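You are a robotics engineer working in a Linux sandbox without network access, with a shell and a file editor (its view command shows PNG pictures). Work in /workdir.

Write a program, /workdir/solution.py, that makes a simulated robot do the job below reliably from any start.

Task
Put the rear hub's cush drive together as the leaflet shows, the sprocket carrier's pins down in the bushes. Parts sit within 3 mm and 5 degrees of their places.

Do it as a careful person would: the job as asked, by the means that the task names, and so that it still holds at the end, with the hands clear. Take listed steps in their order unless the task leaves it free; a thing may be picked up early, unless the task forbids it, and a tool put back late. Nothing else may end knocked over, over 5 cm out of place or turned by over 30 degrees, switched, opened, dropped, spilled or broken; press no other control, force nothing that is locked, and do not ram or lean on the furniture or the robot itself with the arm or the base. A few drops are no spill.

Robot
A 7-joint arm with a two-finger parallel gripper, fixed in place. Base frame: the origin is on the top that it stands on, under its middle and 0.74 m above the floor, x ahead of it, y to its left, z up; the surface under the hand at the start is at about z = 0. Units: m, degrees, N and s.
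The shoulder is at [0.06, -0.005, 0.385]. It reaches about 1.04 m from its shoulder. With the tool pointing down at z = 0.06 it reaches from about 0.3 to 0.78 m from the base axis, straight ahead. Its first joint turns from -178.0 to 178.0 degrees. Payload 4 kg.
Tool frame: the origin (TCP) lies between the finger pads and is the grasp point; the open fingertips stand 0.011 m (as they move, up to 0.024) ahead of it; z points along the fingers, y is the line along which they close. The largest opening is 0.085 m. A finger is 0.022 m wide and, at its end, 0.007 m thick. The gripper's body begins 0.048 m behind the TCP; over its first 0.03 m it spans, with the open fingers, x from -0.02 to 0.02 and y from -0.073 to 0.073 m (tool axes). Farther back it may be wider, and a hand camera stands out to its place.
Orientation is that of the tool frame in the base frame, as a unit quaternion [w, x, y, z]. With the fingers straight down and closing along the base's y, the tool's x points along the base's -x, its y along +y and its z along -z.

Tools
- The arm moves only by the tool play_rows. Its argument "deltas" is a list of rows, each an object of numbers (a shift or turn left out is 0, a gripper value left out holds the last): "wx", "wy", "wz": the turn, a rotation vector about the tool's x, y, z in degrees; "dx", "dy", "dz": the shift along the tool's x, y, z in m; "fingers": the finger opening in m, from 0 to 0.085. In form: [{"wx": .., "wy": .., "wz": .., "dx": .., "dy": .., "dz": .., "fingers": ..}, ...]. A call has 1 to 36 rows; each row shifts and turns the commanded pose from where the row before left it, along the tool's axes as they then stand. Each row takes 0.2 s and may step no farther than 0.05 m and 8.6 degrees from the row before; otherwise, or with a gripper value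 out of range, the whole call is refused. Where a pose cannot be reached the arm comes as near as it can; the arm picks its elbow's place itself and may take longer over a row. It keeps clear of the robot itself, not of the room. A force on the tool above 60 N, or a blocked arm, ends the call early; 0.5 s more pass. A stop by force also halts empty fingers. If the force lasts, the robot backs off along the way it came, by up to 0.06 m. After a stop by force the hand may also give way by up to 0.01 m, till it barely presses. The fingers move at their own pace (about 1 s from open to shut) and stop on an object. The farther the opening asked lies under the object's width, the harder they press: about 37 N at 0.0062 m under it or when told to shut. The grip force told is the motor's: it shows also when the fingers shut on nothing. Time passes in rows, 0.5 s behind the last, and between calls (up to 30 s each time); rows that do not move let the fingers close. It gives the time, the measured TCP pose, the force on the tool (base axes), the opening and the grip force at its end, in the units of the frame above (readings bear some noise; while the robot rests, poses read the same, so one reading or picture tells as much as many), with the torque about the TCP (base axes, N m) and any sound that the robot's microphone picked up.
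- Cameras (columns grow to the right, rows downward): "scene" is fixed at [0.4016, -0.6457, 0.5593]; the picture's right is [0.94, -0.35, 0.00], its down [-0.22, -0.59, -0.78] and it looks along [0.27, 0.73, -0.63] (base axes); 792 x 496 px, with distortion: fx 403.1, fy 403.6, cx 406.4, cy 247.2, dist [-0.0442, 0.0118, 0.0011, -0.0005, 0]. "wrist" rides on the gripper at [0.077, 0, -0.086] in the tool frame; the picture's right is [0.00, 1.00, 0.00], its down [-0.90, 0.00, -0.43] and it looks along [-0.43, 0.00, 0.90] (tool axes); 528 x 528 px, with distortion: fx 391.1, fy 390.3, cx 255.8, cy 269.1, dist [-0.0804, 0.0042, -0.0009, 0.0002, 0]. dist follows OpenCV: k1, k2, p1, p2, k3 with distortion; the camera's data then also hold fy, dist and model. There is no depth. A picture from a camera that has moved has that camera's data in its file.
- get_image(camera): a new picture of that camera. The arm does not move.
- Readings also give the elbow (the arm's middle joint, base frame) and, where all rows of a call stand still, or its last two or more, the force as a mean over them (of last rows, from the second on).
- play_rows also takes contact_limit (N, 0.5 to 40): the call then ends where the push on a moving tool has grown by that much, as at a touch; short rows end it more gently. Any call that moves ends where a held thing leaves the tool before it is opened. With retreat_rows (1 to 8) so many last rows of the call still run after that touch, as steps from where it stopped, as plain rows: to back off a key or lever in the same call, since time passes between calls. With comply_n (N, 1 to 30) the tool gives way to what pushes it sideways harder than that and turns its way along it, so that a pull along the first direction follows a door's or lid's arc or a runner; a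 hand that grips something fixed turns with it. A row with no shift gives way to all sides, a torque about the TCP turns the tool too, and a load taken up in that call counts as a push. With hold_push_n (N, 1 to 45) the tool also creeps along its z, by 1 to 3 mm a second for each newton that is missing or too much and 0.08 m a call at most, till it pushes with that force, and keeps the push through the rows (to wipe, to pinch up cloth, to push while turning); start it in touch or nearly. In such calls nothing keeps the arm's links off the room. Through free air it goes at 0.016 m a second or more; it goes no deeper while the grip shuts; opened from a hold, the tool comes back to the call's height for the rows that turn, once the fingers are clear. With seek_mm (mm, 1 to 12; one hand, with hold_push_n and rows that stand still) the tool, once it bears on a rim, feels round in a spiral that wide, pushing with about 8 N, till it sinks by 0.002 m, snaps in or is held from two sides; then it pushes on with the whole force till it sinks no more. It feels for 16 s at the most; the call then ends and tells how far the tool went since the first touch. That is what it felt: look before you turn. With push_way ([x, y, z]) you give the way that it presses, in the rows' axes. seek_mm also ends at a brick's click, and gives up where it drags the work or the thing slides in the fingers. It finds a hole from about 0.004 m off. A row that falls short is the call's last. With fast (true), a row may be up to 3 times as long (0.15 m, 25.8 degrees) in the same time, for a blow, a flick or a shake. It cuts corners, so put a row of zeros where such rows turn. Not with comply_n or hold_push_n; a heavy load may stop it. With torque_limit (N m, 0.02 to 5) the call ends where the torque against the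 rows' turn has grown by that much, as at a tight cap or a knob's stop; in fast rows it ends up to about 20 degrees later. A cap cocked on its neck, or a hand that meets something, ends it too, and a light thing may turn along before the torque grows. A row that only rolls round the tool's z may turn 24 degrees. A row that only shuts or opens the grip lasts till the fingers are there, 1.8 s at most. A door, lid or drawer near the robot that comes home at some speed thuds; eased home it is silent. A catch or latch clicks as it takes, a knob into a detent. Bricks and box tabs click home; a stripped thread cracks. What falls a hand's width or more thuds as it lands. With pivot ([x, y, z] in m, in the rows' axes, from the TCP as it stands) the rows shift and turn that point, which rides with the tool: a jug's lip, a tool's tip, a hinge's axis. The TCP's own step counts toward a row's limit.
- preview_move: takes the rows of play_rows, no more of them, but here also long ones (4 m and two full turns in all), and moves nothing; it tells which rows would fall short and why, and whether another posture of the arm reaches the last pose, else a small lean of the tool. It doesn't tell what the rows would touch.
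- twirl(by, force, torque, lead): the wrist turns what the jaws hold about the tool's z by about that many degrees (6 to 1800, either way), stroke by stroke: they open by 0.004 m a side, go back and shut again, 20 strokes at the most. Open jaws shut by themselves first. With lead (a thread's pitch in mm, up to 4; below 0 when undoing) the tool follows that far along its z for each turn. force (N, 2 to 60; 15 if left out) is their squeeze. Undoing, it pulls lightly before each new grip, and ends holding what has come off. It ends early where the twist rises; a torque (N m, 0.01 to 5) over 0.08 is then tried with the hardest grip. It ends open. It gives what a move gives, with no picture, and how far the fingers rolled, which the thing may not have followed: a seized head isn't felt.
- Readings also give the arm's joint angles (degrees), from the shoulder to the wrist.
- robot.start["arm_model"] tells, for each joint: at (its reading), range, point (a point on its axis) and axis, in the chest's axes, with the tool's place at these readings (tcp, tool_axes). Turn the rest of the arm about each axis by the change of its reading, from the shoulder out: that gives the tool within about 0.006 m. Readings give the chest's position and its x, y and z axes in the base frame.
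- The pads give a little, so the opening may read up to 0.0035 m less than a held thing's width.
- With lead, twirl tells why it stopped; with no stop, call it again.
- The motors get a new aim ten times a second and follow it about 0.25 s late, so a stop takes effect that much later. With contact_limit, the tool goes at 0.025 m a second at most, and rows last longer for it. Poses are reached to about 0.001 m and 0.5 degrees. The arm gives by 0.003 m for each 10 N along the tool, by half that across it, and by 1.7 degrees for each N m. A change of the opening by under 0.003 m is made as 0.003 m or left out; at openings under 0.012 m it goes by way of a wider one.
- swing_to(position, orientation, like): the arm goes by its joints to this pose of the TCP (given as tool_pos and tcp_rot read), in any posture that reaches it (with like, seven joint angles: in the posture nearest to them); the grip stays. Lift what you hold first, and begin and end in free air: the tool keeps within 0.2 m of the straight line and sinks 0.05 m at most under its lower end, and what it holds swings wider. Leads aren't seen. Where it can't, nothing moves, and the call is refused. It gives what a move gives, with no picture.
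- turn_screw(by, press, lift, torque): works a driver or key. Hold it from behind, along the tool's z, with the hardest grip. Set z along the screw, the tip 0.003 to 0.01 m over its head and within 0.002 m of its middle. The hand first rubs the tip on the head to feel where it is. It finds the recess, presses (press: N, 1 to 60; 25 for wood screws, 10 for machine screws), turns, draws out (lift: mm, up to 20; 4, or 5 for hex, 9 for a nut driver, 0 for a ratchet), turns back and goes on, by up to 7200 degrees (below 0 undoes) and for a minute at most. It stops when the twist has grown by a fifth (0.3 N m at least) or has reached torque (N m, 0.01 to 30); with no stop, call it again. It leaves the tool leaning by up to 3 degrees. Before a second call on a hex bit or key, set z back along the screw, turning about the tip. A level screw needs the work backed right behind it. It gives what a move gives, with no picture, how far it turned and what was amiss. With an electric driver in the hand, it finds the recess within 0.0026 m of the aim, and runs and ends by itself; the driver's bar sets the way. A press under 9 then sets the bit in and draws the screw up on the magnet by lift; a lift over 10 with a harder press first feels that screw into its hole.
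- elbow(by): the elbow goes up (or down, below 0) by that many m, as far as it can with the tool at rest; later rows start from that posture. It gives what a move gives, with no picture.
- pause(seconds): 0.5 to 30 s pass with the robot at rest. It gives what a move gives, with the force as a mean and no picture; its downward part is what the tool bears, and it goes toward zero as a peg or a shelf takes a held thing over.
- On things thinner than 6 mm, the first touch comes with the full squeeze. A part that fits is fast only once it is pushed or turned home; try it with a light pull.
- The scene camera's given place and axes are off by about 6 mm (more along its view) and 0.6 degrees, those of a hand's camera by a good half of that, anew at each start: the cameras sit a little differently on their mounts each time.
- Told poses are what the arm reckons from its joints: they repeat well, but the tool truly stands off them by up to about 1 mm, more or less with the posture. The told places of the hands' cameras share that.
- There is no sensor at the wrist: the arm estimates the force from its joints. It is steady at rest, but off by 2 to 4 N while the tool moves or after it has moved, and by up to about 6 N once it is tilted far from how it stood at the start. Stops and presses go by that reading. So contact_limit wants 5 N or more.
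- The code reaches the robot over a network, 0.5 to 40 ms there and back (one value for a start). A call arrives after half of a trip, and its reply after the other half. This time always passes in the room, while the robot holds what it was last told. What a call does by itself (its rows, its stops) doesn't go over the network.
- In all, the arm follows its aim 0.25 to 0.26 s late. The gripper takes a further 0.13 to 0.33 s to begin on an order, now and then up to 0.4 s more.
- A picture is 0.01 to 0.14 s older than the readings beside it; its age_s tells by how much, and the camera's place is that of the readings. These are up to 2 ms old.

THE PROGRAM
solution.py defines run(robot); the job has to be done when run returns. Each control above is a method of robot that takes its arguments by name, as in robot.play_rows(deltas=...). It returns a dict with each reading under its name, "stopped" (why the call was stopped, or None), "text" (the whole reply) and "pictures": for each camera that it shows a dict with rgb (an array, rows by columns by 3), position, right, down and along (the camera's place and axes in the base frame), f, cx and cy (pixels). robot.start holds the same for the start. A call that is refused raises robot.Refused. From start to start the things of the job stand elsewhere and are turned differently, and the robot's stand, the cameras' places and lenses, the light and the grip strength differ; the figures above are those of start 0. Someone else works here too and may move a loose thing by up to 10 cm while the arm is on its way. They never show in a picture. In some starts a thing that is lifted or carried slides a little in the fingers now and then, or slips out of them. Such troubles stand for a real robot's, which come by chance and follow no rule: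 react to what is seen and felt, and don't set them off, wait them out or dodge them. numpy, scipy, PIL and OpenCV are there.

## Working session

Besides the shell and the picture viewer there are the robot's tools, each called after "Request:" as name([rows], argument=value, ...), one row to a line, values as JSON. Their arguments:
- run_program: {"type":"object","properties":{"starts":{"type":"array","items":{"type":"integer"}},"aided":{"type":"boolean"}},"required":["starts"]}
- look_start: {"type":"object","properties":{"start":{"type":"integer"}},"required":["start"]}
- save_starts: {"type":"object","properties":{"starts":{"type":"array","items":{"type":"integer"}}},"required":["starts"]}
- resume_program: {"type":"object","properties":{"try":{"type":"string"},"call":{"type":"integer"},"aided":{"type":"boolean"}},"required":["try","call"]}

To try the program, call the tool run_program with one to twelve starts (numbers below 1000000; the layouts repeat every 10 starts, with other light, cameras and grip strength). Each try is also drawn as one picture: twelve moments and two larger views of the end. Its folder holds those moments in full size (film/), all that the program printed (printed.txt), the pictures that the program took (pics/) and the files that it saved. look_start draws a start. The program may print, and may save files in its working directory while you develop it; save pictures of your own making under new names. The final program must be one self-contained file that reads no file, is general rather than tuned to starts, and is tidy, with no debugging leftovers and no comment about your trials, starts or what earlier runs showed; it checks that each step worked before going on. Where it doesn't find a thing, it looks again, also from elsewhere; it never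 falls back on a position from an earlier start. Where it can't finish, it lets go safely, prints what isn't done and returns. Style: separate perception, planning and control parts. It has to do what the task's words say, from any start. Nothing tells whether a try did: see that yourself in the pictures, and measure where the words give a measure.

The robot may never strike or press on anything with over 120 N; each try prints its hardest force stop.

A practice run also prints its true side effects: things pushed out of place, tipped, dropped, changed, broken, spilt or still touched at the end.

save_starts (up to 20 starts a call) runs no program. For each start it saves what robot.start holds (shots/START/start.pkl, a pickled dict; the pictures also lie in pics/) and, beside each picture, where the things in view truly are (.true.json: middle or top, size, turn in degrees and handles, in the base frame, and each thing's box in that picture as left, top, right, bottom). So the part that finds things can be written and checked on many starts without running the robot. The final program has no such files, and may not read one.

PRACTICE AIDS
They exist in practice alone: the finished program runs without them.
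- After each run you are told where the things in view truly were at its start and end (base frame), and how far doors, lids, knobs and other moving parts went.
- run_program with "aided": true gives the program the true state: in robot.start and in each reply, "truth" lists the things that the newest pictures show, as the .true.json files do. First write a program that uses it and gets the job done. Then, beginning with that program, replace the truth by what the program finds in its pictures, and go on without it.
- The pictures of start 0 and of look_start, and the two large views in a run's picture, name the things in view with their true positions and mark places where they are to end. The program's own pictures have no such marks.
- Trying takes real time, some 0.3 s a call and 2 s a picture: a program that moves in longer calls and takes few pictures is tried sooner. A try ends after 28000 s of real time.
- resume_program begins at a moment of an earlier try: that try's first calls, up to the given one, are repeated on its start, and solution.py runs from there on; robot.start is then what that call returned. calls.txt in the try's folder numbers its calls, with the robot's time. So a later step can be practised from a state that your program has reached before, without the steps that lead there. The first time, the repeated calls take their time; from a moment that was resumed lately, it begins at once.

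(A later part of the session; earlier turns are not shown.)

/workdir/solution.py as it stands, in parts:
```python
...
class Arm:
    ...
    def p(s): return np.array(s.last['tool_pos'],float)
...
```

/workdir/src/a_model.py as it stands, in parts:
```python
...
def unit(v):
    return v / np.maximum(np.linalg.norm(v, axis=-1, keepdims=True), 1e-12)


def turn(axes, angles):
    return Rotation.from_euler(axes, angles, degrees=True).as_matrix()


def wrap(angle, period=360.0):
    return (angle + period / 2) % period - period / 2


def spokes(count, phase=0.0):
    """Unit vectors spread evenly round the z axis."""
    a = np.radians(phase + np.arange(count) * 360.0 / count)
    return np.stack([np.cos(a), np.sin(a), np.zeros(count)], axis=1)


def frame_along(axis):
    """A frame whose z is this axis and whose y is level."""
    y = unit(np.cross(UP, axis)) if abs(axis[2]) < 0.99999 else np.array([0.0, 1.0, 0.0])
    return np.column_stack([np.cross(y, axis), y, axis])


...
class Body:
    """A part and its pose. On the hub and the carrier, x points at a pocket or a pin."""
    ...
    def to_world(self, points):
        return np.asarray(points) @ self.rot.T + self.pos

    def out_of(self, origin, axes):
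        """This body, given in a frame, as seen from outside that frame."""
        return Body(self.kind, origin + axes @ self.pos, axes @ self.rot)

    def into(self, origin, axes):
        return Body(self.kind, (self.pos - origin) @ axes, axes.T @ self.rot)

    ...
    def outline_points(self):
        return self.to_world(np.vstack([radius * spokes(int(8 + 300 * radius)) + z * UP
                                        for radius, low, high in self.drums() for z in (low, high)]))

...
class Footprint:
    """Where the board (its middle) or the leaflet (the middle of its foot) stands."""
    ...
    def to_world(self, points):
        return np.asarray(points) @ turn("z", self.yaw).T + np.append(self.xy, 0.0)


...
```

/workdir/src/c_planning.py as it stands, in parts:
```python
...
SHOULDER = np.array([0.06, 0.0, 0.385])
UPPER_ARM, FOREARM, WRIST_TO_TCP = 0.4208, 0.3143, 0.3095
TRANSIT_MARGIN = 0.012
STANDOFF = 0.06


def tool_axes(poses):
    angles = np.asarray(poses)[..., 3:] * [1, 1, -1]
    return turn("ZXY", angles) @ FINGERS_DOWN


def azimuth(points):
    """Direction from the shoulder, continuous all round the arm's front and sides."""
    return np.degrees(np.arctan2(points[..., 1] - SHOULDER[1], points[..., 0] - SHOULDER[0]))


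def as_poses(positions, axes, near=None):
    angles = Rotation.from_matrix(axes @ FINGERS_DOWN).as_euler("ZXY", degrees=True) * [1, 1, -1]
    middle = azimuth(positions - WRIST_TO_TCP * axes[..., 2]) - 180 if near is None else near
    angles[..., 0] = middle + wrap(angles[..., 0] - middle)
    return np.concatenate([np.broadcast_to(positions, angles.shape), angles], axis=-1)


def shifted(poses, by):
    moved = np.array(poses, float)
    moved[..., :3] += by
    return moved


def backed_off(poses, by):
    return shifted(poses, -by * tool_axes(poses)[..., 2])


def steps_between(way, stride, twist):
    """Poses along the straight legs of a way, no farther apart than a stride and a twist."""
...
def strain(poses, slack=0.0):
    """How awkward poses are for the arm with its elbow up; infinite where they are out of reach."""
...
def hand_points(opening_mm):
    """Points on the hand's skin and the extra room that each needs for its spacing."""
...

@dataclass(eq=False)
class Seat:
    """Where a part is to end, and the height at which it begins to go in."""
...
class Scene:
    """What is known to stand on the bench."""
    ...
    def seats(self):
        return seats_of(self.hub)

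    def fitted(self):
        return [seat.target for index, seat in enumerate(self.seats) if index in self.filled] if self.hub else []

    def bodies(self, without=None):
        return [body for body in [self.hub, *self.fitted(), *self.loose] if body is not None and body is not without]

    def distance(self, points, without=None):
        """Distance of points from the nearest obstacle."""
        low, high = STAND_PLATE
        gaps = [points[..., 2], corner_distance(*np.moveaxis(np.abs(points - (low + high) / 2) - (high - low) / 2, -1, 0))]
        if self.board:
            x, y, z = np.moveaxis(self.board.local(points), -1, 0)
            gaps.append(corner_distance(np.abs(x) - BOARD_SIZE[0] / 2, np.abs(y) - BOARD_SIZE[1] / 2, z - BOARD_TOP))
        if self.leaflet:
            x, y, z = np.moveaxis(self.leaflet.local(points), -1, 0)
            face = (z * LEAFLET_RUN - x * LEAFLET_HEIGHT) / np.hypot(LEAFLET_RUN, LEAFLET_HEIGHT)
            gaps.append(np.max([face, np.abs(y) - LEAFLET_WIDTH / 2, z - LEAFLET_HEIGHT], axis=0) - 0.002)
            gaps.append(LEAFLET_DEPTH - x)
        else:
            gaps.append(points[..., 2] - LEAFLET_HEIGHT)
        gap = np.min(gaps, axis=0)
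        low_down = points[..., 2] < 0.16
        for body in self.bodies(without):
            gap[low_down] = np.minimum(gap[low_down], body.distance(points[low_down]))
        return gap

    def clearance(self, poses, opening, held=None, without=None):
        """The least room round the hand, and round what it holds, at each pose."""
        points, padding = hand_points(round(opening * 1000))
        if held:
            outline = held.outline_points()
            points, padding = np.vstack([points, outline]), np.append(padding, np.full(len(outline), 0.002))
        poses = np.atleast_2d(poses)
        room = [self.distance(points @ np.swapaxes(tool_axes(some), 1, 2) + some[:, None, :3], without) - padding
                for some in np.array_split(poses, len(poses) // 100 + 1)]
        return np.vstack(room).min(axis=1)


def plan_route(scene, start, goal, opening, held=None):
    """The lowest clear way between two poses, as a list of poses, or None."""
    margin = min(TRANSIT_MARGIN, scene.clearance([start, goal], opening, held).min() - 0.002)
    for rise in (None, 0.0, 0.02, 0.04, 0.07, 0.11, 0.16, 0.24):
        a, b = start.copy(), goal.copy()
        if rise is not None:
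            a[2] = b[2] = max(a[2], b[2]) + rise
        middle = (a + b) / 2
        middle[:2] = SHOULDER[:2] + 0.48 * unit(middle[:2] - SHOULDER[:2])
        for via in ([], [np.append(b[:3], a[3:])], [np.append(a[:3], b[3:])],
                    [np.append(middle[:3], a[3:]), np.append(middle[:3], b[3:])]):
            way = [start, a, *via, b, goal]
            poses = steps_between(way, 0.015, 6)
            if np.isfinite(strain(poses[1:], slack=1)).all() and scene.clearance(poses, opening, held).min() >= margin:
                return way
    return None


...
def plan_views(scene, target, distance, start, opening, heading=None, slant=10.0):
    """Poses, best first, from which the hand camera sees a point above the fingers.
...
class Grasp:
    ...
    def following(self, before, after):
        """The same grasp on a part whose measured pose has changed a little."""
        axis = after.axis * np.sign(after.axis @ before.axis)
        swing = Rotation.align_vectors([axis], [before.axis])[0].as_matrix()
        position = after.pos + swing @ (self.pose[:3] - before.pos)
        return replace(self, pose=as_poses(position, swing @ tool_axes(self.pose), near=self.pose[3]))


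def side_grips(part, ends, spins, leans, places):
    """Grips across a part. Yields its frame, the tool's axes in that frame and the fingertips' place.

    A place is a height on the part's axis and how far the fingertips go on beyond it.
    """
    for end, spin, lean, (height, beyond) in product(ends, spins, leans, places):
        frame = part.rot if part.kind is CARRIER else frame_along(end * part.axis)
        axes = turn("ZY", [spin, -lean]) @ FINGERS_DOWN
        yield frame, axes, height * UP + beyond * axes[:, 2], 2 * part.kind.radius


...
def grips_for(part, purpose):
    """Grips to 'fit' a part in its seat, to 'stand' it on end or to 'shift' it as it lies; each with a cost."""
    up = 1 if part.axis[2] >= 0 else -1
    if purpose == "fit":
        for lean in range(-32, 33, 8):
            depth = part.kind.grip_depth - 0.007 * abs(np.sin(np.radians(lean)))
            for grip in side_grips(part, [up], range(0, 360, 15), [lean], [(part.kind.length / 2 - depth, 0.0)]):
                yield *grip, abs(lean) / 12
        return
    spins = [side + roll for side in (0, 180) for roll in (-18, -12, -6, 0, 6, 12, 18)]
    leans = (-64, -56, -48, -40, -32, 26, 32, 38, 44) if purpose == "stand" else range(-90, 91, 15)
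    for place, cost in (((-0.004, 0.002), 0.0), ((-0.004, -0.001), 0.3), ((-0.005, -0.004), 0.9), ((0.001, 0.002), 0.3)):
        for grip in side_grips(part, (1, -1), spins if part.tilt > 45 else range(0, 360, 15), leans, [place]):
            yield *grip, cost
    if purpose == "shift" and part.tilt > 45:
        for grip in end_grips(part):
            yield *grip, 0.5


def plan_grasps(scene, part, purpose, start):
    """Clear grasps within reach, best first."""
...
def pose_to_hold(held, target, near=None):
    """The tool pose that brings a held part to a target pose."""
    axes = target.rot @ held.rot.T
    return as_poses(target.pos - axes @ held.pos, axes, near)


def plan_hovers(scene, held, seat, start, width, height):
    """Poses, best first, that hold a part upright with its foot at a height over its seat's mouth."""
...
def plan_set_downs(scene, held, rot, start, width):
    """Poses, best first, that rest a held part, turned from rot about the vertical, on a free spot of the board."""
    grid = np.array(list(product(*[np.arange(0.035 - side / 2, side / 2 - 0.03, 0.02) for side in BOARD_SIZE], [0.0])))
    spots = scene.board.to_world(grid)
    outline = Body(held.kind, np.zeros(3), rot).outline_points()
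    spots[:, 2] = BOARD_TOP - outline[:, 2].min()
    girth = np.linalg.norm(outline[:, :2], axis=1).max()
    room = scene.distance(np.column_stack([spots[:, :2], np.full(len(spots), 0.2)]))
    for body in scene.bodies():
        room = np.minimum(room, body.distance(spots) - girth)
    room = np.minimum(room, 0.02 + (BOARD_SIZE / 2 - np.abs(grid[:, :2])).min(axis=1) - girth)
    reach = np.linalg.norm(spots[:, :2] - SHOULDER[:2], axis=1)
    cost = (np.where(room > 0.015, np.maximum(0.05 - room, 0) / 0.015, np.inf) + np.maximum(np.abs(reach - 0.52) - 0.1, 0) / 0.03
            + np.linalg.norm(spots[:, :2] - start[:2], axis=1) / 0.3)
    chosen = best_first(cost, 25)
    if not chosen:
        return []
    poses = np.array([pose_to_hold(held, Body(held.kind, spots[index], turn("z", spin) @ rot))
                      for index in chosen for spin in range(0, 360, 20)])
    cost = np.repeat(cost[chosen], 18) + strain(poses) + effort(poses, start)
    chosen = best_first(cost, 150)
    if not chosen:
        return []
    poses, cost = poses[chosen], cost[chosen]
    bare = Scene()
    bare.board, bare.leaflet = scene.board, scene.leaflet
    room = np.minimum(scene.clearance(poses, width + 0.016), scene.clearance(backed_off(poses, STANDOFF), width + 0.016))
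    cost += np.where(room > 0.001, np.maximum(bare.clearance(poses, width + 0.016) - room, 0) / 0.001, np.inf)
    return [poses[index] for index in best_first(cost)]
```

```bash
cd /workdir; python3 - <<'EOF'
s=open('src/c_planning.py').read()
s=s.replace('''    leans = (-64, -56, -48, -40, -32, 26, 32, 38, 44) if purpose == "stand" else range(-90, 91, 15)
    for place, cost in (((-0.004, 0.002), 0.0), ((-0.004, -0.001), 0.3), ((-0.005, -0.004), 0.9), ((0.001, 0.002), 0.3)):
        for grip in side_grips(part, (1, -1), spins if part.tilt > 45 else range(0, 360, 15), leans, [place]):
            yield *grip, cost
''','''    leans = (-64, -58, -52, -46, 26, 32, 38, 44) if purpose == "stand" else range(-90, 91, 15)
    places = {(-0.003, 0.002): 0.0, (-0.004, -0.001): 0.3, (-0.005, -0.004): 0.9, (0.001, 0.002): 0.3}
    for lean, (height, beyond) in product(leans, places):
        cost = places[height, beyond]
        if purpose == "stand":
            lowest = height - beyond * np.cos(np.radians(lean)) - PAD_HALF_WIDTH * abs(np.sin(np.radians(lean)))
            if lowest < 0.003 - part.kind.length / 2:
                continue
            cost += abs(lean - 38) / 20 if lean > 0 else 0.8 + abs(lean + 52) / 15
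        for grip in side_grips(part, (1, -1), spins if part.tilt > 45 else range(0, 360, 15), lean, height, beyond):
            yield *grip, cost
''')
s=s.replace('''def side_grips(part, ends, spins, leans, places):
    """Grips across a part. Yields its frame, the tool's axes in that frame and the fingertips' place.

    A place is a height on the part's axis and how far the fingertips go on beyond it.
    """
    for end, spin, lean, (height, beyond) in product(ends, spins, leans, places):''','''def side_grips(part, ends, spins, lean, height, beyond=0.0):
    """Grips across a part that aim at a height on its axis and reach a little beyond it.

    Each is the part's frame, the tool's axes and the fingertips' place in that frame, and the width.
    """
    for end, spin in product(ends, spins):''')
s=s.replace("range(0, 360, 15), [lean], [(part.kind.length / 2 - depth, 0.0)]):","range(0, 360, 15), lean, part.kind.length / 2 - depth):")
s=s.replace('''    def distance(self, points, without=None):
        """Distance of points from the nearest obstacle."""''','''    def distance(self, points, without=None, berth=0.0):
        """Distance of points from the nearest obstacle; parts count as wider by the berth."""''')
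s=s.replace("body.distance(points[low_down]))","body.distance(points[low_down]) - berth)")
s=s.replace("held=None, without=None):\n        \"\"\"The least","held=None, without=None, berth=0.0):\n        \"\"\"The least")
s=s.replace('''        points, padding = hand_points(round(opening * 1000))
        if held:
            outline = held.outline_points()
            points, padding = np.vstack([points, outline]), np.append(padding, np.full(len(outline), 0.002))
        poses = np.atleast_2d(poses)
        room = [self.distance(points @ np.swapaxes(tool_axes(some), 1, 2) + some[:, None, :3], without) - padding
                for some in np.array_split(poses, len(poses) // 100 + 1)]
        return np.vstack(room).min(axis=1)
''','''        poses, room = np.atleast_2d(poses), []
        for some in np.array_split(poses, len(poses) // 100 + 1):
            points, padding = hand_at(some, opening, held)
            room.append((self.distance(points, without, berth) - padding).min(axis=1))
        return np.concatenate(room)
''')
s=s.replace('''@dataclass(eq=False)
class Seat:''','''def hand_at(poses, opening, held=None):
    """The points of the hand, and of what it holds, at each pose, with their padding."""
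    points, padding = hand_points(round(opening * 1000))
    if held:
        outline = held.outline_points()
        points, padding = np.vstack([points, outline]), np.append(padding, np.full(len(outline), 0.002))
    return points @ np.swapaxes(tool_axes(poses), 1, 2) + poses[:, None, :3], padding


@dataclass(eq=False)
class Seat:''')
s=s.replace('''    for rise in (None, 0.0, 0.02, 0.04, 0.07, 0.11, 0.16, 0.24):
        a, b = start.copy(), goal.copy()
''','''    ends = np.array([start, goal])
    ends[:, 2] += np.maximum(TRANSIT_FLOOR - hand_at(ends, opening, held)[0][..., 2].min(axis=1), 0.0)
    for rise in (None, 0.0, 0.02, 0.04, 0.07, 0.11, 0.16, 0.24):
        a, b = ends.copy()
''')
s=s.replace("TRANSIT_MARGIN = 0.012\n","TRANSIT_MARGIN = 0.012\nTRANSIT_FLOOR = 0.06        # clears a small part that stands where none is known\n")
s=s.replace('''    bare = Scene()
    bare.board, bare.leaflet = scene.board, scene.leaflet
    room = np.minimum(scene.clearance(poses, width + 0.016), scene.clearance(backed_off(poses, STANDOFF), width + 0.016))
    cost += np.where(room > 0.001, np.maximum(bare.clearance(poses, width + 0.016) - room, 0) / 0.001, np.inf)
''','''    cost[scene.clearance(poses, width + 0.016, berth=0.012) < 0.001] = np.inf
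''')
s=s.replace('''    room = scene.distance(np.column_stack([spots[:, :2], np.full(len(spots), 0.2)]))
    for body in scene.bodies():
        room = np.minimum(room, body.distance(spots) - girth)
    room = np.minimum(room, 0.02 + (BOARD_SIZE / 2 - np.abs(grid[:, :2])).min(axis=1) - girth)
''','''    to_edge = (BOARD_SIZE / 2 - np.abs(grid[:, :2])).min(axis=1)
    room = np.min([to_edge, *[body.distance(spots) for body in scene.bodies()]], axis=0) - girth
''')
open('src/c_planning.py','w').write(s)
EOF
cat > src/d_control.py <<'EOF'
# =============================================================================
# Control
# =============================================================================

class Setback(Exception):
    """A step did not work out; the job looks again and retries."""


class Arm:
    """Moves the tool along ways of poses and keeps track of the commanded pose."""

    STILL = {"dx": 0.0}

    def __init__(self, robot):
        self.robot = robot
        self.reading = robot.start
        position, axes = self.frame
        self.aim = as_poses(position, axes, near=azimuth(position) + self.reading["joint angles"][6] - 180)
        self.mount = np.zeros(6)    # error of the hand camera's told place

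    @property
    def frame(self):
        w, x, y, z = self.reading["tcp_rot"]
        return np.array(self.reading["tool_pos"], float), Rotation.from_quat([x, y, z, w]).as_matrix()

    @property
    def pose(self):
        return as_poses(*self.frame, near=self.aim[3])

    @property
    def opening(self):
        return self.reading["width"]

    @staticmethod
    def rows(poses):
        axes = tool_axes(poses)
        shifts = np.einsum("nij,ni->nj", axes[:-1], np.diff(poses[:, :3], axis=0))
        turns = Rotation.from_matrix(np.swapaxes(axes[:-1], 1, 2) @ axes[1:]).as_rotvec(degrees=True)
        return [dict(zip(("dx", "dy", "dz", "wx", "wy", "wz"), map(float, row))) for row in np.hstack([shifts, turns])]

    def can_follow(self, way):
        poses = steps_between([self.aim, *way], 0.5, 25)
        if len(poses) < 2:
            return True
        try:
            return "fall short" not in self.robot.preview_move(deltas=self.rows(poses[:37]))["text"]
        except self.robot.Refused:
            return False

    def follow(self, way, stride=0.04, opening=None):
        """Move through free air, easing at each corner. Raises a Setback short of the end."""
        poses = [self.aim]
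        for pose in way:
            leg = steps_between([poses[-1], pose], stride, 7.5)[1:]
            if len(leg):
                poses += [(poses[-1] + leg[0]) / 2, *leg[:-1], (leg[-1] + (leg[-2] if len(leg) > 1 else leg[-1])) / 2, pose, pose]
        poses = np.array(poses + [poses[-1]])
        for first in range(0, len(poses) - 1, 36):
            part = poses[first:first + 37]
            rows = self.rows(part)
            if opening is not None:
                rows[0]["fingers"] = float(opening)
            self.reading = self.robot.play_rows(deltas=rows)
            self.aim = part[-1].copy()
            miss = self.pose - self.aim
            if self.reading["stopped"] or np.linalg.norm(miss[:3]) > 0.005 or np.abs(miss[3:]).max() > 2.5:
                self.aim = self.pose
                raise Setback(f"the arm stopped short ({self.reading['stopped'] or 'out of reach'})")
            self.aim += 0.3 * miss

    def feel(self, goal, force=8.0):
        """Move slowly and straight to a pose. Tells whether something stopped the tool first."""
        start = self.aim
        length = np.linalg.norm(goal[:3] - start[:3])
        poses = np.linspace(start, goal, min(int(length / 0.003) + 2, 37))
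        self.reading = self.robot.play_rows(deltas=self.rows(poses), contact_limit=force)
        share = (self.frame[0] - start[:3]) @ unit(goal[:3] - start[:3]) / max(length, 1e-6)
        stopped = bool(self.reading["stopped"]) or (1 - share) * length > 0.004
        self.aim = start + np.clip(share, 0, 1) * (goal - start) if stopped else goal.copy()
        return stopped

    def press_down(self, force, seek_mm=None):
        """Bear down with a force, feeling round for a hole if asked to, and take the force off again."""
        options = {"seek_mm": seek_mm} if seek_mm else {}
        down = (-UP @ tool_axes(self.aim)).tolist()
        self.reading = self.robot.play_rows(deltas=[self.STILL] * 8, hold_push_n=force, push_way=down, **options)
        reached = self.pose
        for _ in range(12):
            if self.reading["wrist_force"][2] < 4:
                break
            back = (0.0003 * self.reading["wrist_force"][2] * UP) @ tool_axes(self.aim)
            self.reading = self.robot.play_rows(deltas=[dict(zip(("dx", "dy", "dz"), map(float, back)))])
        self.aim = self.pose
        return reached

    def set_jaws(self, opening):
        self.reading = self.robot.play_rows(deltas=[{"fingers": float(np.clip(opening, 0.0, FULL_OPENING))}])

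    def wait(self, seconds):
        self.reading = self.robot.pause(seconds=seconds)

    def raise_elbow(self):
        try:
            self.reading = self.robot.elbow(by=0.3)
        except self.robot.Refused:
            pass

    def look(self):
        data = self.robot.get_image(camera="wrist")["pictures"]["wrist"]
        return Picture(data, self.mount, hand=(*self.frame, self.opening))


class Job:
    """The steps of the assembly, each checked before the next."""

    ATTEMPTS = 8
    HOVER = 0.012

    def __init__(self, robot):
        self.robot = robot
        self.arm = Arm(robot)
        self.scene = Scene()
        self.grasp = None

    # --- moving -------------------------------------------------------------

    def travel(self, goals, opening=None, onward=lambda index: []):
        """Go to the first goal that has a clear way, also for the moves onward from it. Tells which."""
        held = self.grasp.held if self.grasp else None
        for second_try in (False, True):
            for index, goal in enumerate(goals):
                jaws = opening(index) if callable(opening) else opening
                way = plan_route(self.scene, self.arm.aim, goal, max(self.arm.opening, jaws or 0.0), held)
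                if way is not None and self.arm.can_follow(way[1:] + onward(index)):
                    self.arm.follow(way[1:], stride=0.025 if held else 0.04, opening=jaws)
                    return index
            if goals and not second_try:
                self.arm.raise_elbow()
        raise Setback("no clear way to the next pose")

    def rise(self, by):
        """Go straight up, drawing in towards the shoulder where the arm is at its full stretch."""
        goal = shifted(self.arm.aim, by * UP)
        if not np.isfinite(strain(goal, slack=1)):
            goal = backed_off(shifted(self.arm.aim, by / 2 * UP), by / 2)
        self.arm.follow([goal], stride=0.012)

    def view(self, target, distance, **options):
        """A picture of a point, taken with the jaws out of the way."""
        self.travel(plan_views(self.scene, np.asarray(target), distance, self.arm.aim, FULL_OPENING, **options), FULL_OPENING)
        return self.arm.look()

    # --- finding things -----------------------------------------------------

    def hub_candidates(self):
        """Things that look like the hub: first in the start pictures, then from along an arc."""
        hand = (*self.arm.frame, self.arm.opening)
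        for camera, data in self.robot.start["pictures"].items():
            yield from find_hubs(Picture(data, self.arm.mount, hand) if camera == "wrist" else Picture(data))
        first = azimuth(self.arm.aim)
        for swing in (0, 40, -40, 80, -80, 120, -120):
            try:
                yield from find_hubs(self.view(SHOULDER * [1, 1, 0] + 0.42 * spokes(1, first + swing)[0], 0.55))
            except Setback:
                continue

    def find_bench(self):
        """Find the hub, the board under it and the leaflet, from high up."""
        self.arm.follow([shifted(self.arm.aim, max(0.35 - self.arm.aim[2], 0.0) * UP)])
        for guess in self.hub_candidates():
            pictures = []
            for heading in (-100, -260, -180):
                try:
                    pictures.append(self.view(guess.pos, 0.55, heading=azimuth(guess.pos) + heading, slant=0))
                except Setback:
                    continue
                hubs = [hub for hub in find_hubs(pictures[-1]) if np.linalg.norm(hub.pos - guess.pos) < 0.06]
                if not hubs:
                    break
                if len(pictures) > 1:
                    board, leaflet = find_board(pictures, hubs[0]), find_leaflet(pictures, hubs[0])
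                    if board and leaflet:
                        self.scene.hub, self.scene.board, self.scene.leaflet = hubs[0], board, leaflet
                        return pictures
        raise Setback("the hub, its board and the leaflet were not found")

    def calibrate_camera(self):
        """Look at the hub from all round to learn how the hand camera truly sits."""
        pictures, centre = [], self.scene.hub.pos
        for heading, distance in ((-290, 0.24), (-215, 0.2), (-140, 0.24), (-65, 0.2), (-180, 0.3), (-100, 0.3), (-260, 0.3)):
            try:
                pictures.append(self.view(centre, distance, heading=azimuth(centre) + heading, slant=17))
            except Setback:
                continue
            result = calibrate(pictures, self.scene.hub) if len(pictures) >= 4 else None
            if result:
                self.arm.mount[:], self.scene.hub = result
                return
        raise Setback("the hand camera could not be calibrated on the hub")

    def observe(self, picture=None):
        """Bring the list of loose parts up to date from a picture."""
        picture = picture or self.arm.look()
        self.scene.loose = update_parts(picture, self.scene.loose, self.scene.hub, self.scene.fitted(),
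                                        self.scene.board, self.scene.leaflet)
        return picture

    def missing(self):
        """The kinds of which fewer parts are known than there are empty seats."""
        wanted = [seat.target.kind for index, seat in enumerate(self.scene.seats) if index not in self.scene.filled]
        known = [part.kind for part in self.scene.loose]
        return {kind for kind in wanted if known.count(kind) < wanted.count(kind)}

    def search(self, done, near=None):
        """Look over the board and the bench round it until done() holds: from above, then closer and wider."""
        board = self.scene.board
        first = [(spot, 0.4, 5) for spot in board.to_world([[x, 0, 0] for x in (-0.22, 0.0, 0.22)])]
        wider = [(spot, 0.3, 20) for spot in board.to_world(
            [[x, y, 0] for x in (-0.42, -0.21, 0.0, 0.21, 0.42) for y in (-0.3, -0.13, 0.13)])]
        wider += [(spot, 0.3, 20) for spot in board.to_world([[x, 0.3, 0] for x in (-0.42, -0.21, 0.0, 0.21, 0.42)])]
        for views in ([] if near is None else [(near * [1, 1, 0], 0.32, 5)], first, wider):
            while views and not done():
                views.sort(key=lambda view: np.linalg.norm(view[0][:2] - self.arm.aim[:2]))
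                spot, distance, slant = views.pop(0)
                try:
                    self.observe(self.view(spot, distance, slant=slant))
                except Setback:
                    continue
        return done()

    def nearest(self, part, within):
        """The known loose part that is this one seen anew."""
        alike = [other for other in self.scene.loose
                 if other.kind is part.kind and np.linalg.norm(other.pos - part.pos) < within]
        return min(alike, key=lambda other: np.linalg.norm(other.pos - part.pos), default=None)

    # --- handling -----------------------------------------------------------

    def pick(self, part, purpose):
        """Grasp a part and lift it, looking at it again on the way and just before the jaws shut."""
        for _ in range(3):
            grasps = plan_grasps(self.scene, part, purpose, self.arm.aim)
            grasp = grasps[self.travel([backed_off(g.pose, STANDOFF) for g in grasps], lambda i: grasps[i].opening,
                                       lambda i: [grasps[i].pose, shifted(grasps[i].pose, 0.03 * UP)])]
            self.observe()
            planned, part = part, self.nearest(part, 0.02)
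            if part is None:
                raise Setback(f"the {planned.kind.name} is not where it was seen")
            if abs(part.axis @ planned.axis) < np.cos(np.radians(25)):
                raise Setback(f"the {part.kind.name} does not lie as it was seen")
            grasp = grasp.following(planned, part)
            way = steps_between([self.arm.aim, grasp.pose], 0.01, 5)
            if np.linalg.norm(part.pos - planned.pos) < 0.008 and self.scene.clearance(way, grasp.opening, without=part).min() > 0.001:
                break
        else:
            raise Setback(f"no clear grasp on the {part.kind.name}")

        self.arm.follow([backed_off(grasp.pose, 0.04)], stride=0.012)
        if self.arm.feel(grasp.pose):
            self.arm.follow([backed_off(self.arm.aim, 0.03)], stride=0.012)
            raise Setback(f"the hand met something on its way to the {part.kind.name}")
        seen = measure_at_rest(part, self.arm.look(), self.scene.bodies(without=part))
        if seen is None:
            self.arm.follow([backed_off(self.arm.aim, 0.03)], stride=0.012)
            raise Setback(f"the {part.kind.name} is not between the fingers")
        grasp = grasp.following(part, seen)
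        if np.linalg.norm(grasp.pose[:2] - self.arm.frame[0][:2]) > 0.0015:
            self.arm.feel(grasp.pose)
        self.arm.set_jaws(0.0)
        if abs(self.arm.opening - grasp.width) > 0.003:
            self.arm.set_jaws(grasp.opening)
            raise Setback(f"the jaws did not shut on the {part.kind.name}")
        self.scene.loose.remove(part)
        self.grasp = grasp
        self.rise(0.05)

    def check_hold(self):
        """A picture of the held part, after measuring in it how the part sits in the hand."""
        if self.arm.opening < self.grasp.width - 0.004:
            raise Setback(f"the {self.grasp.held.kind.name} slipped out of the fingers")
        picture = self.arm.look()
        self.grasp.held = measure_in_hand(self.grasp.held, picture) or self.grasp.held
        return picture

    def let_go(self):
        self.arm.set_jaws(self.grasp.width + 0.012)
        self.grasp = None
        self.rise(0.06)

    def set_down(self, upright):
        """Rest the held part on a free spot of the board, on end or lying as it is."""
        def attitude():
            return np.eye(3) if upright else self.grasp.held.out_of(*self.arm.frame).rot

        poses = plan_set_downs(self.scene, self.grasp.held, attitude(), self.arm.aim, self.grasp.width)
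        pose = poses[self.travel([shifted(pose, 0.025 * UP) for pose in poses], onward=lambda i: [poses[i]])]
        target = self.grasp.held.out_of(pose[:3], tool_axes(pose))
        self.check_hold()
        pose = pose_to_hold(self.grasp.held, target, near=pose[3])
        self.arm.follow([shifted(pose, 0.012 * UP)], stride=0.012)
        self.arm.feel(shifted(pose, -0.004 * UP), force=6)
        self.scene.loose.append(self.grasp.held.out_of(*self.arm.frame))
        self.let_go()

    def line_up(self, index):
        """Bring the held part just over its seat, measuring both in the same picture."""
        kind = self.grasp.held.kind
        for _ in range(4):
            picture = self.check_hold()
            now = self.grasp.held.out_of(*self.arm.frame)
            if kind in (TUBE, BUSH):
                self.scene.hub = measure_at_rest(self.scene.hub, picture, [now, *self.scene.fitted()]) or self.scene.hub
            seat = self.scene.seats[index]
            centre = seat.target.pos[:2]
            if kind is SPACER:
                carrier = measure_at_rest(self.scene.seats[index - 1].target, picture, [now])
                centre = carrier.pos[:2] if carrier else centre
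            spin = now.yaw + (wrap(seat.target.yaw - now.yaw, 72) if kind is CARRIER else 0.0)
            target = Body(kind, np.append(centre, seat.mouth + 0.005 + kind.length / 2), turn("z", spin))
            pose = pose_to_hold(self.grasp.held, target, near=self.arm.aim[3])
            settled = np.linalg.norm(now.pos[:2] - centre) < 0.003 and now.tilt < 3
            self.arm.follow([pose if settled else shifted(pose, (self.HOVER - 0.005) * UP)], stride=0.006)
            if settled:
                return seat
        raise Setback(f"the {kind.name} could not be lined up with its seat")

    def insert(self, index):
        """Lower the held part into its seat as far as the fingers allow, and let go of it."""
        kind, seat = self.grasp.held.kind, self.scene.seats[index]
        hovers = plan_hovers(self.scene, self.grasp.held, seat, self.arm.aim, self.grasp.width, self.HOVER)
        self.travel(hovers, onward=lambda i: [shifted(hovers[i], -0.03 * UP)])

        def depth():
            return seat.mouth - (self.grasp.held.out_of(*self.arm.frame).pos[2] - kind.length / 2)

        for attempt in range(4):
            seat = self.line_up(index)
            full = seat.mouth - (seat.target.pos[2] - kind.length / 2)
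            way = np.linspace(self.arm.aim, shifted(self.arm.aim, -(full + 0.008) * UP), 40)
            free = np.cumprod(self.scene.clearance(way, self.grasp.width + 0.006) > 0.0015).sum()
            self.arm.feel(way[max(free, 1) - 1])
            if depth() < 0.005 and attempt > 0:
                self.arm.press_down(10, seek_mm=4)
            if self.arm.opening < self.grasp.width - 0.004:
                raise Setback(f"the {kind.name} slipped out of the fingers")
            if depth() >= (full - 0.004 if kind is CARRIER else 0.005):
                return self.let_go()
            self.arm.follow([shifted(self.arm.aim, (depth() + self.HOVER) * UP)], stride=0.006)
        raise Setback(f"the {kind.name} did not go into its seat")

    def is_seated(self, index):
        """Check in pictures that a seat holds its part, right down."""
        seat = self.scene.seats[index]
        others = [other.target for k, other in enumerate(self.scene.seats) if k in self.scene.filled and k != index]
        for swing in (None, 0, 90, -90):
            try:
                picture = self.arm.look() if swing is None else self.view(
                    seat.target.pos, 0.19, heading=self.arm.aim[3] + swing, slant=25)
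            except Setback:
                continue
            if sits_at(seat.target, picture, others):
                return True
        return False

    # --- the job ------------------------------------------------------------

    def choose(self, kind):
        """The next part of a kind, and what to do with it."""
        if not self.search(lambda: any(part.kind is kind for part in self.scene.loose)):
            raise Setback(f"no {kind.name} was found")
        parts = sorted((part for part in self.scene.loose if part.kind is kind),
                       key=lambda part: (part.tilt > 30, np.linalg.norm(part.pos - self.scene.hub.pos)))
        for part, purpose in [(part, "fit" if part.tilt < 30 else "stand") for part in parts] + [(part, "shift") for part in parts]:
            if plan_grasps(self.scene, part, purpose, self.arm.aim):
                return part, purpose
        raise Setback(f"no {kind.name} can be grasped")

    def recover(self, near):
        """Get the hand free and clear, and see where things are now."""
        if self.grasp and self.arm.opening > self.grasp.width - 0.004:
            self.set_down(upright=True)
        elif self.grasp:
            self.grasp = None
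            self.arm.wait(3)
        self.rise(0.04)
        self.observe(self.view(near * [1, 1, 0], 0.3, slant=5))
        self.search(lambda: not self.missing())

    def fill(self, index):
        kind, setbacks = self.scene.seats[index].target.kind, 0
        for _ in range(2 * self.ATTEMPTS):
            try:
                part, purpose = self.choose(kind)
                self.pick(part, purpose)
                if purpose != "fit":
                    self.set_down(upright=purpose == "stand")
                    continue
                self.insert(index)
                if not self.is_seated(index):
                    raise Setback(f"the {kind.name} is not down in its seat")
                self.scene.filled.add(index)
                return
            except Setback as setback:
                print(f"Looking again: {setback}.")
                setbacks += 1
                if setbacks == self.ATTEMPTS:
                    break
                self.recover(self.arm.frame[0])
        raise Setback(f"the {kind.name} could not be fitted")

    def assemble(self):
        self.find_bench()
        self.calibrate_camera()
        self.search(lambda: not self.missing())
        for index in range(len(self.scene.seats)):
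            self.fill(index)

    def withdraw(self):
        """Put down whatever is held and lift the hand clear."""
        if self.grasp:
            self.set_down(upright=True)
        self.rise(max(0.25 - self.arm.aim[2], 0.0))


def run(robot):
    job = Job(robot)
    try:
        job.assemble()
        print("The cush drive is together.")
    except Setback as setback:
        print(f"Not done: {setback}.")
    job.withdraw()
EOF
cat > dev/dbg.py <<'EOF'


# ---------------- debug wrapper (development only) ----------------
import pickle, time, traceback
LOG=[]; STATE={}
KINDS={k.name:k for k in (TUBE,BUSH,SPACER,CARRIER,HUB)}
def body_of(t):
    k=KINDS[t['name']]; c=np.array(t['centre'],float)
    if k in (HUB,CARRIER): return Body(k,c,turn('z',t['yaw']+90))
    if 45<t['tilt']<135: return Body(k,c,frame_along(turn('z',t['yaw'])@[0,1.,0]))
    return Body(k,c,np.eye(3))
def fmt(v):
    if isinstance(v,Body): return f"{v.kind.name.split()[-1]}{np.round(v.pos*1e3,1).tolist()}t{v.tilt:.1f}"
    if isinstance(v,np.ndarray): return str(np.round(v,3).tolist())
    if callable(v): return ''
    return str(v)
def traced(cls,name):
    f=getattr(cls,name)
    def g(self,*a,**k):
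        STATE['tag']=name; STATE.setdefault('stack',[]).append(name)
        print(f"[{self.arm.reading['t']:.0f}s c{STATE['calls']}]{' '*len(STATE['stack'])}{name}",*[fmt(v) for v in a])
        try: return f(self,*a,**k)
        finally: STATE['stack'].pop()
    setattr(cls,name,g)
for n in ('find_bench','calibrate_camera','pick','set_down','insert','is_seated','recover','withdraw','search'): traced(Job,n)
class Spy:
    def __init__(s,robot): s.r=robot; s.start=robot.start; s.Refused=robot.Refused; s.last=robot.start; STATE['calls']=0; STATE['truth']=robot.start.get('truth'); STATE['stack']=[]
    def __getattr__(s,name):
        def f(**k):
            o=getattr(s.r,name)(**k); STATE['calls']+=1
            if name=='get_image':
                STATE['truth']=o.get('truth'); job=STATE['job']; p=dict(o['pictures'][k['camera']])
                p['rgb']=cv2.imencode('.png',p['rgb'])[1]
                B=lambda b:(b.kind.name,b.pos.copy(),b.rot.copy())
                LOG.append(dict(call=STATE['calls'],tag='/'.join(STATE['stack']),pic=p,pos=s.last['tool_pos'],quat=s.last['tcp_rot'],width=s.last['width'],t=s.last['t'],truth=o.get('truth'),
                    mount=job.arm.mount.copy(),held=B(job.grasp.held) if job.grasp else None,filled=set(job.scene.filled),loose=[B(b) for b in job.scene.loose],
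                    hub=job.scene.hub and B(job.scene.hub),board=job.scene.board and (job.scene.board.xy,job.scene.board.yaw),leaflet=job.scene.leaflet and (job.scene.leaflet.xy,job.scene.leaflet.yaw)))
            elif name=='preview_move':
                if 'fall short' in o['text']: print('      preview:',o['text'][:130])
            else:
                s.last=o
                if o['stopped'] or 'contact_limit' in k or 'hold_push_n' in k or name=='elbow':
                    print('      ',name,'tcp',o['tool_pos'],'F',o['wrist_force'],'w',o['width'],'J',np.round(o['joint angles']).astype(int).tolist(),(o['stopped'] or '')[:60 if 'contact_limit' in k else 200])
                if any(w in o['text'] for w in ('thud','click','sound','heard')): print('      SOUND',o['text'][-150:])
            return o
        return f
_Job_init=Job.__init__
def _init(self,robot): _Job_init(self,robot); STATE['job']=self
Job.__init__=_init
_run=run
def run(robot):
    t0=time.time()
    try: _run(Spy(robot))
    except Exception: traceback.print_exc(); print(traceback.format_exc())
    pickle.dump(LOG,open('log.pkl','wb'))
    print('real',round(time.time()-t0),'cpu',round(time.process_time()),'pictures',len(LOG))
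EOF
cat > dev/stub.py <<'EOF'
# ---------------- perception from the truth (development only) ----------------
class Picture:
    def __init__(s,data,mount=None,hand=None): s.hand=hand; s.truth=STATE['truth']; s.pos=np.array(data['position'])
def _all(p): return [body_of(t) for t in p.truth if t['name'] in KINDS]
def _named(ps,name): return [t for p in ps for t in p.truth if t['name']==name]
def find_hubs(p): return [b for b in _all(p) if b.kind is HUB]
def find_board(ps,hub): return Footprint(hub.pos[:2]+[.035,0],-90)
def find_leaflet(ps,hub):
    t=_named(ps,'cush drive leaflet')
    return t and Footprint(np.array(t[0]['centre'][:2])-[.096,0],t[0]['yaw']+90)
def calibrate(ps,hub): return np.zeros(6),hub
def update_parts(p,loose,hub,fitted,board,leaflet):
    new=[b for b in _all(p) if b.kind is not HUB and all(b.kind is not f.kind or np.linalg.norm(b.pos-f.pos)>.005 for f in fitted)]
    return new+[b for b in loose if all(np.linalg.norm(b.pos-n.pos)>.015 for n in new) and np.linalg.norm(b.pos[:2]-p.hand[0][:2])>.09]
def _near(b,p,d):
    c=[n for n in _all(p) if n.kind is b.kind and np.linalg.norm(n.pos-b.pos)<d]
    return c[0] if c else None
def measure_at_rest(b,p,others): return _near(b,p,.01)
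def measure_in_hand(held,p):
    n=_near(held.out_of(*p.hand[:2]),p,.02)
    if n is None: return None
    t=[t for t in p.truth if np.allclose(t['centre'],n.pos)][0]
    r=n.into(*p.hand[:2]); print('      in hand',np.round((r.pos-held.pos)*1e3,1),'tilt',t['tilt'])
    return Body(held.kind,r.pos,r.rot if held.kind is CARRIER and False else held.rot)
def sits_at(b,p,others): return _near(b,p,.003) is not None
EOF
cat > build.sh <<'EOF'
#!/bin/bash
cd /workdir
python3 - "$@" <<'PY'
import sys,glob
parts=[open(f).read().strip('\n') for f in sorted(glob.glob('src/*.py'))+sys.argv[1:]]
open('solution.py','w').write('\n\n\n'.join(parts)+'\n')
PY
python3 -c "import solution" && echo built
EOF
chmod +x build.sh; ./build.sh dev/dbg.py dev/stub.py; python3 dev/tplan.py | grep -v fit
```

```text
built
== 0 8
== 1 8
cush b [0.465 0.703 0.015] stand [-178.    0.  -46.] 0.046 room [0.004] 1.26 -> [   0.388    0.492    0.044 -240.       0.      44.   ] 0.3
== 2 8
cush b [0.057 0.529 0.015] stand [-177.    0.   38.] 0.046 room [0.008] 0.0 -> [   0.133    0.545    0.041 -180.       0.     -52.   ] 0.1
cush b [0.066 0.696 0.015] stand [-179.   -6.   26.] 0.046 room [0.007] 0.0 -> None 0.1
cush b [0.419 0.704 0.015] stand [-183.   -6.  -46.] 0.046 room [0.006] 0.88 -> [   0.337    0.469    0.041 -246.       0.      44.   ] 0.2
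== 3 8
brass  [0.454 0.377 0.013] stand [-0.  0. 26.] 0.042 room [0.008] 0.49 -> None 0.5
cush b [0.308 0.753 0.015] stand [-269.    0.   32.] 0.046 room [0.009] 1.05 -> [  0.289   0.609   0.04  -60.      0.    -58.   ] 0.3
cush b [0.123 0.55  0.015] stand [ 0.  0. 38.] 0.046 room [0.008] 0.0 -> [  0.389   0.51    0.041 -60.      0.    -52.   ] 0.1
== 4 8
cush b [0.345 0.755 0.015] stand [-87.  -6. -46.] 0.046 room [0.007] 0.54 -> [  0.273   0.573   0.042 -26.      0.     44.   ] 0.3
== 5 8
cush b [0.306 0.759 0.015] stand [-87.  -6. -46.] 0.046 room [0.007] 0.7 -> [ 0.151  0.647  0.042 -6.     0.    44.   ] 0.3
== 6 8
cush b [0.124 0.654 0.015] stand [-1.  0. 38.] 0.046 room [0.008] 0.0 -> [  0.389   0.54    0.041 -60.      0.    -52.   ] 0.1
== 7 8
cush b [0.254 0.809 0.015] stand [-93.   0. -46.] 0.046 room [0.008] 0.87 -> [ 0.083  0.615  0.041 -0.     0.    44.   ] 0.2
== 8 8
brass  [0.354 0.614 0.013] stand [-0.  0. 38.] 0.042 room [0.006] 0.0 -> [  0.289   0.55    0.041 -60.      0.    -52.   ] 0.2
cush b [0.019 0.692 0.015] stand [-182.    0.   32.] 0.046 room [0.009] 0.49 -> [   0.083    0.539    0.04  -160.       0.     -58.   ] 0.1
black  [0.354 0.335 0.015] stand [-1.  0. 38.] 0.047 room [0.008] 1.05 -> [  0.289   0.55    0.04  -60.      0.    -52.   ] 0.3
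== 9 8
cush b [0.244 0.807 0.015] stand [-94.   6. -46.] 0.046 room [0.006] 1.0 -> [  0.243   0.619   0.041 -14.      0.     44.   ] 0.2
black  [0.454 0.307 0.015] stand [-1.  0. 26.] 0.047 room [0.005] 0.87 -> None 0.5
```

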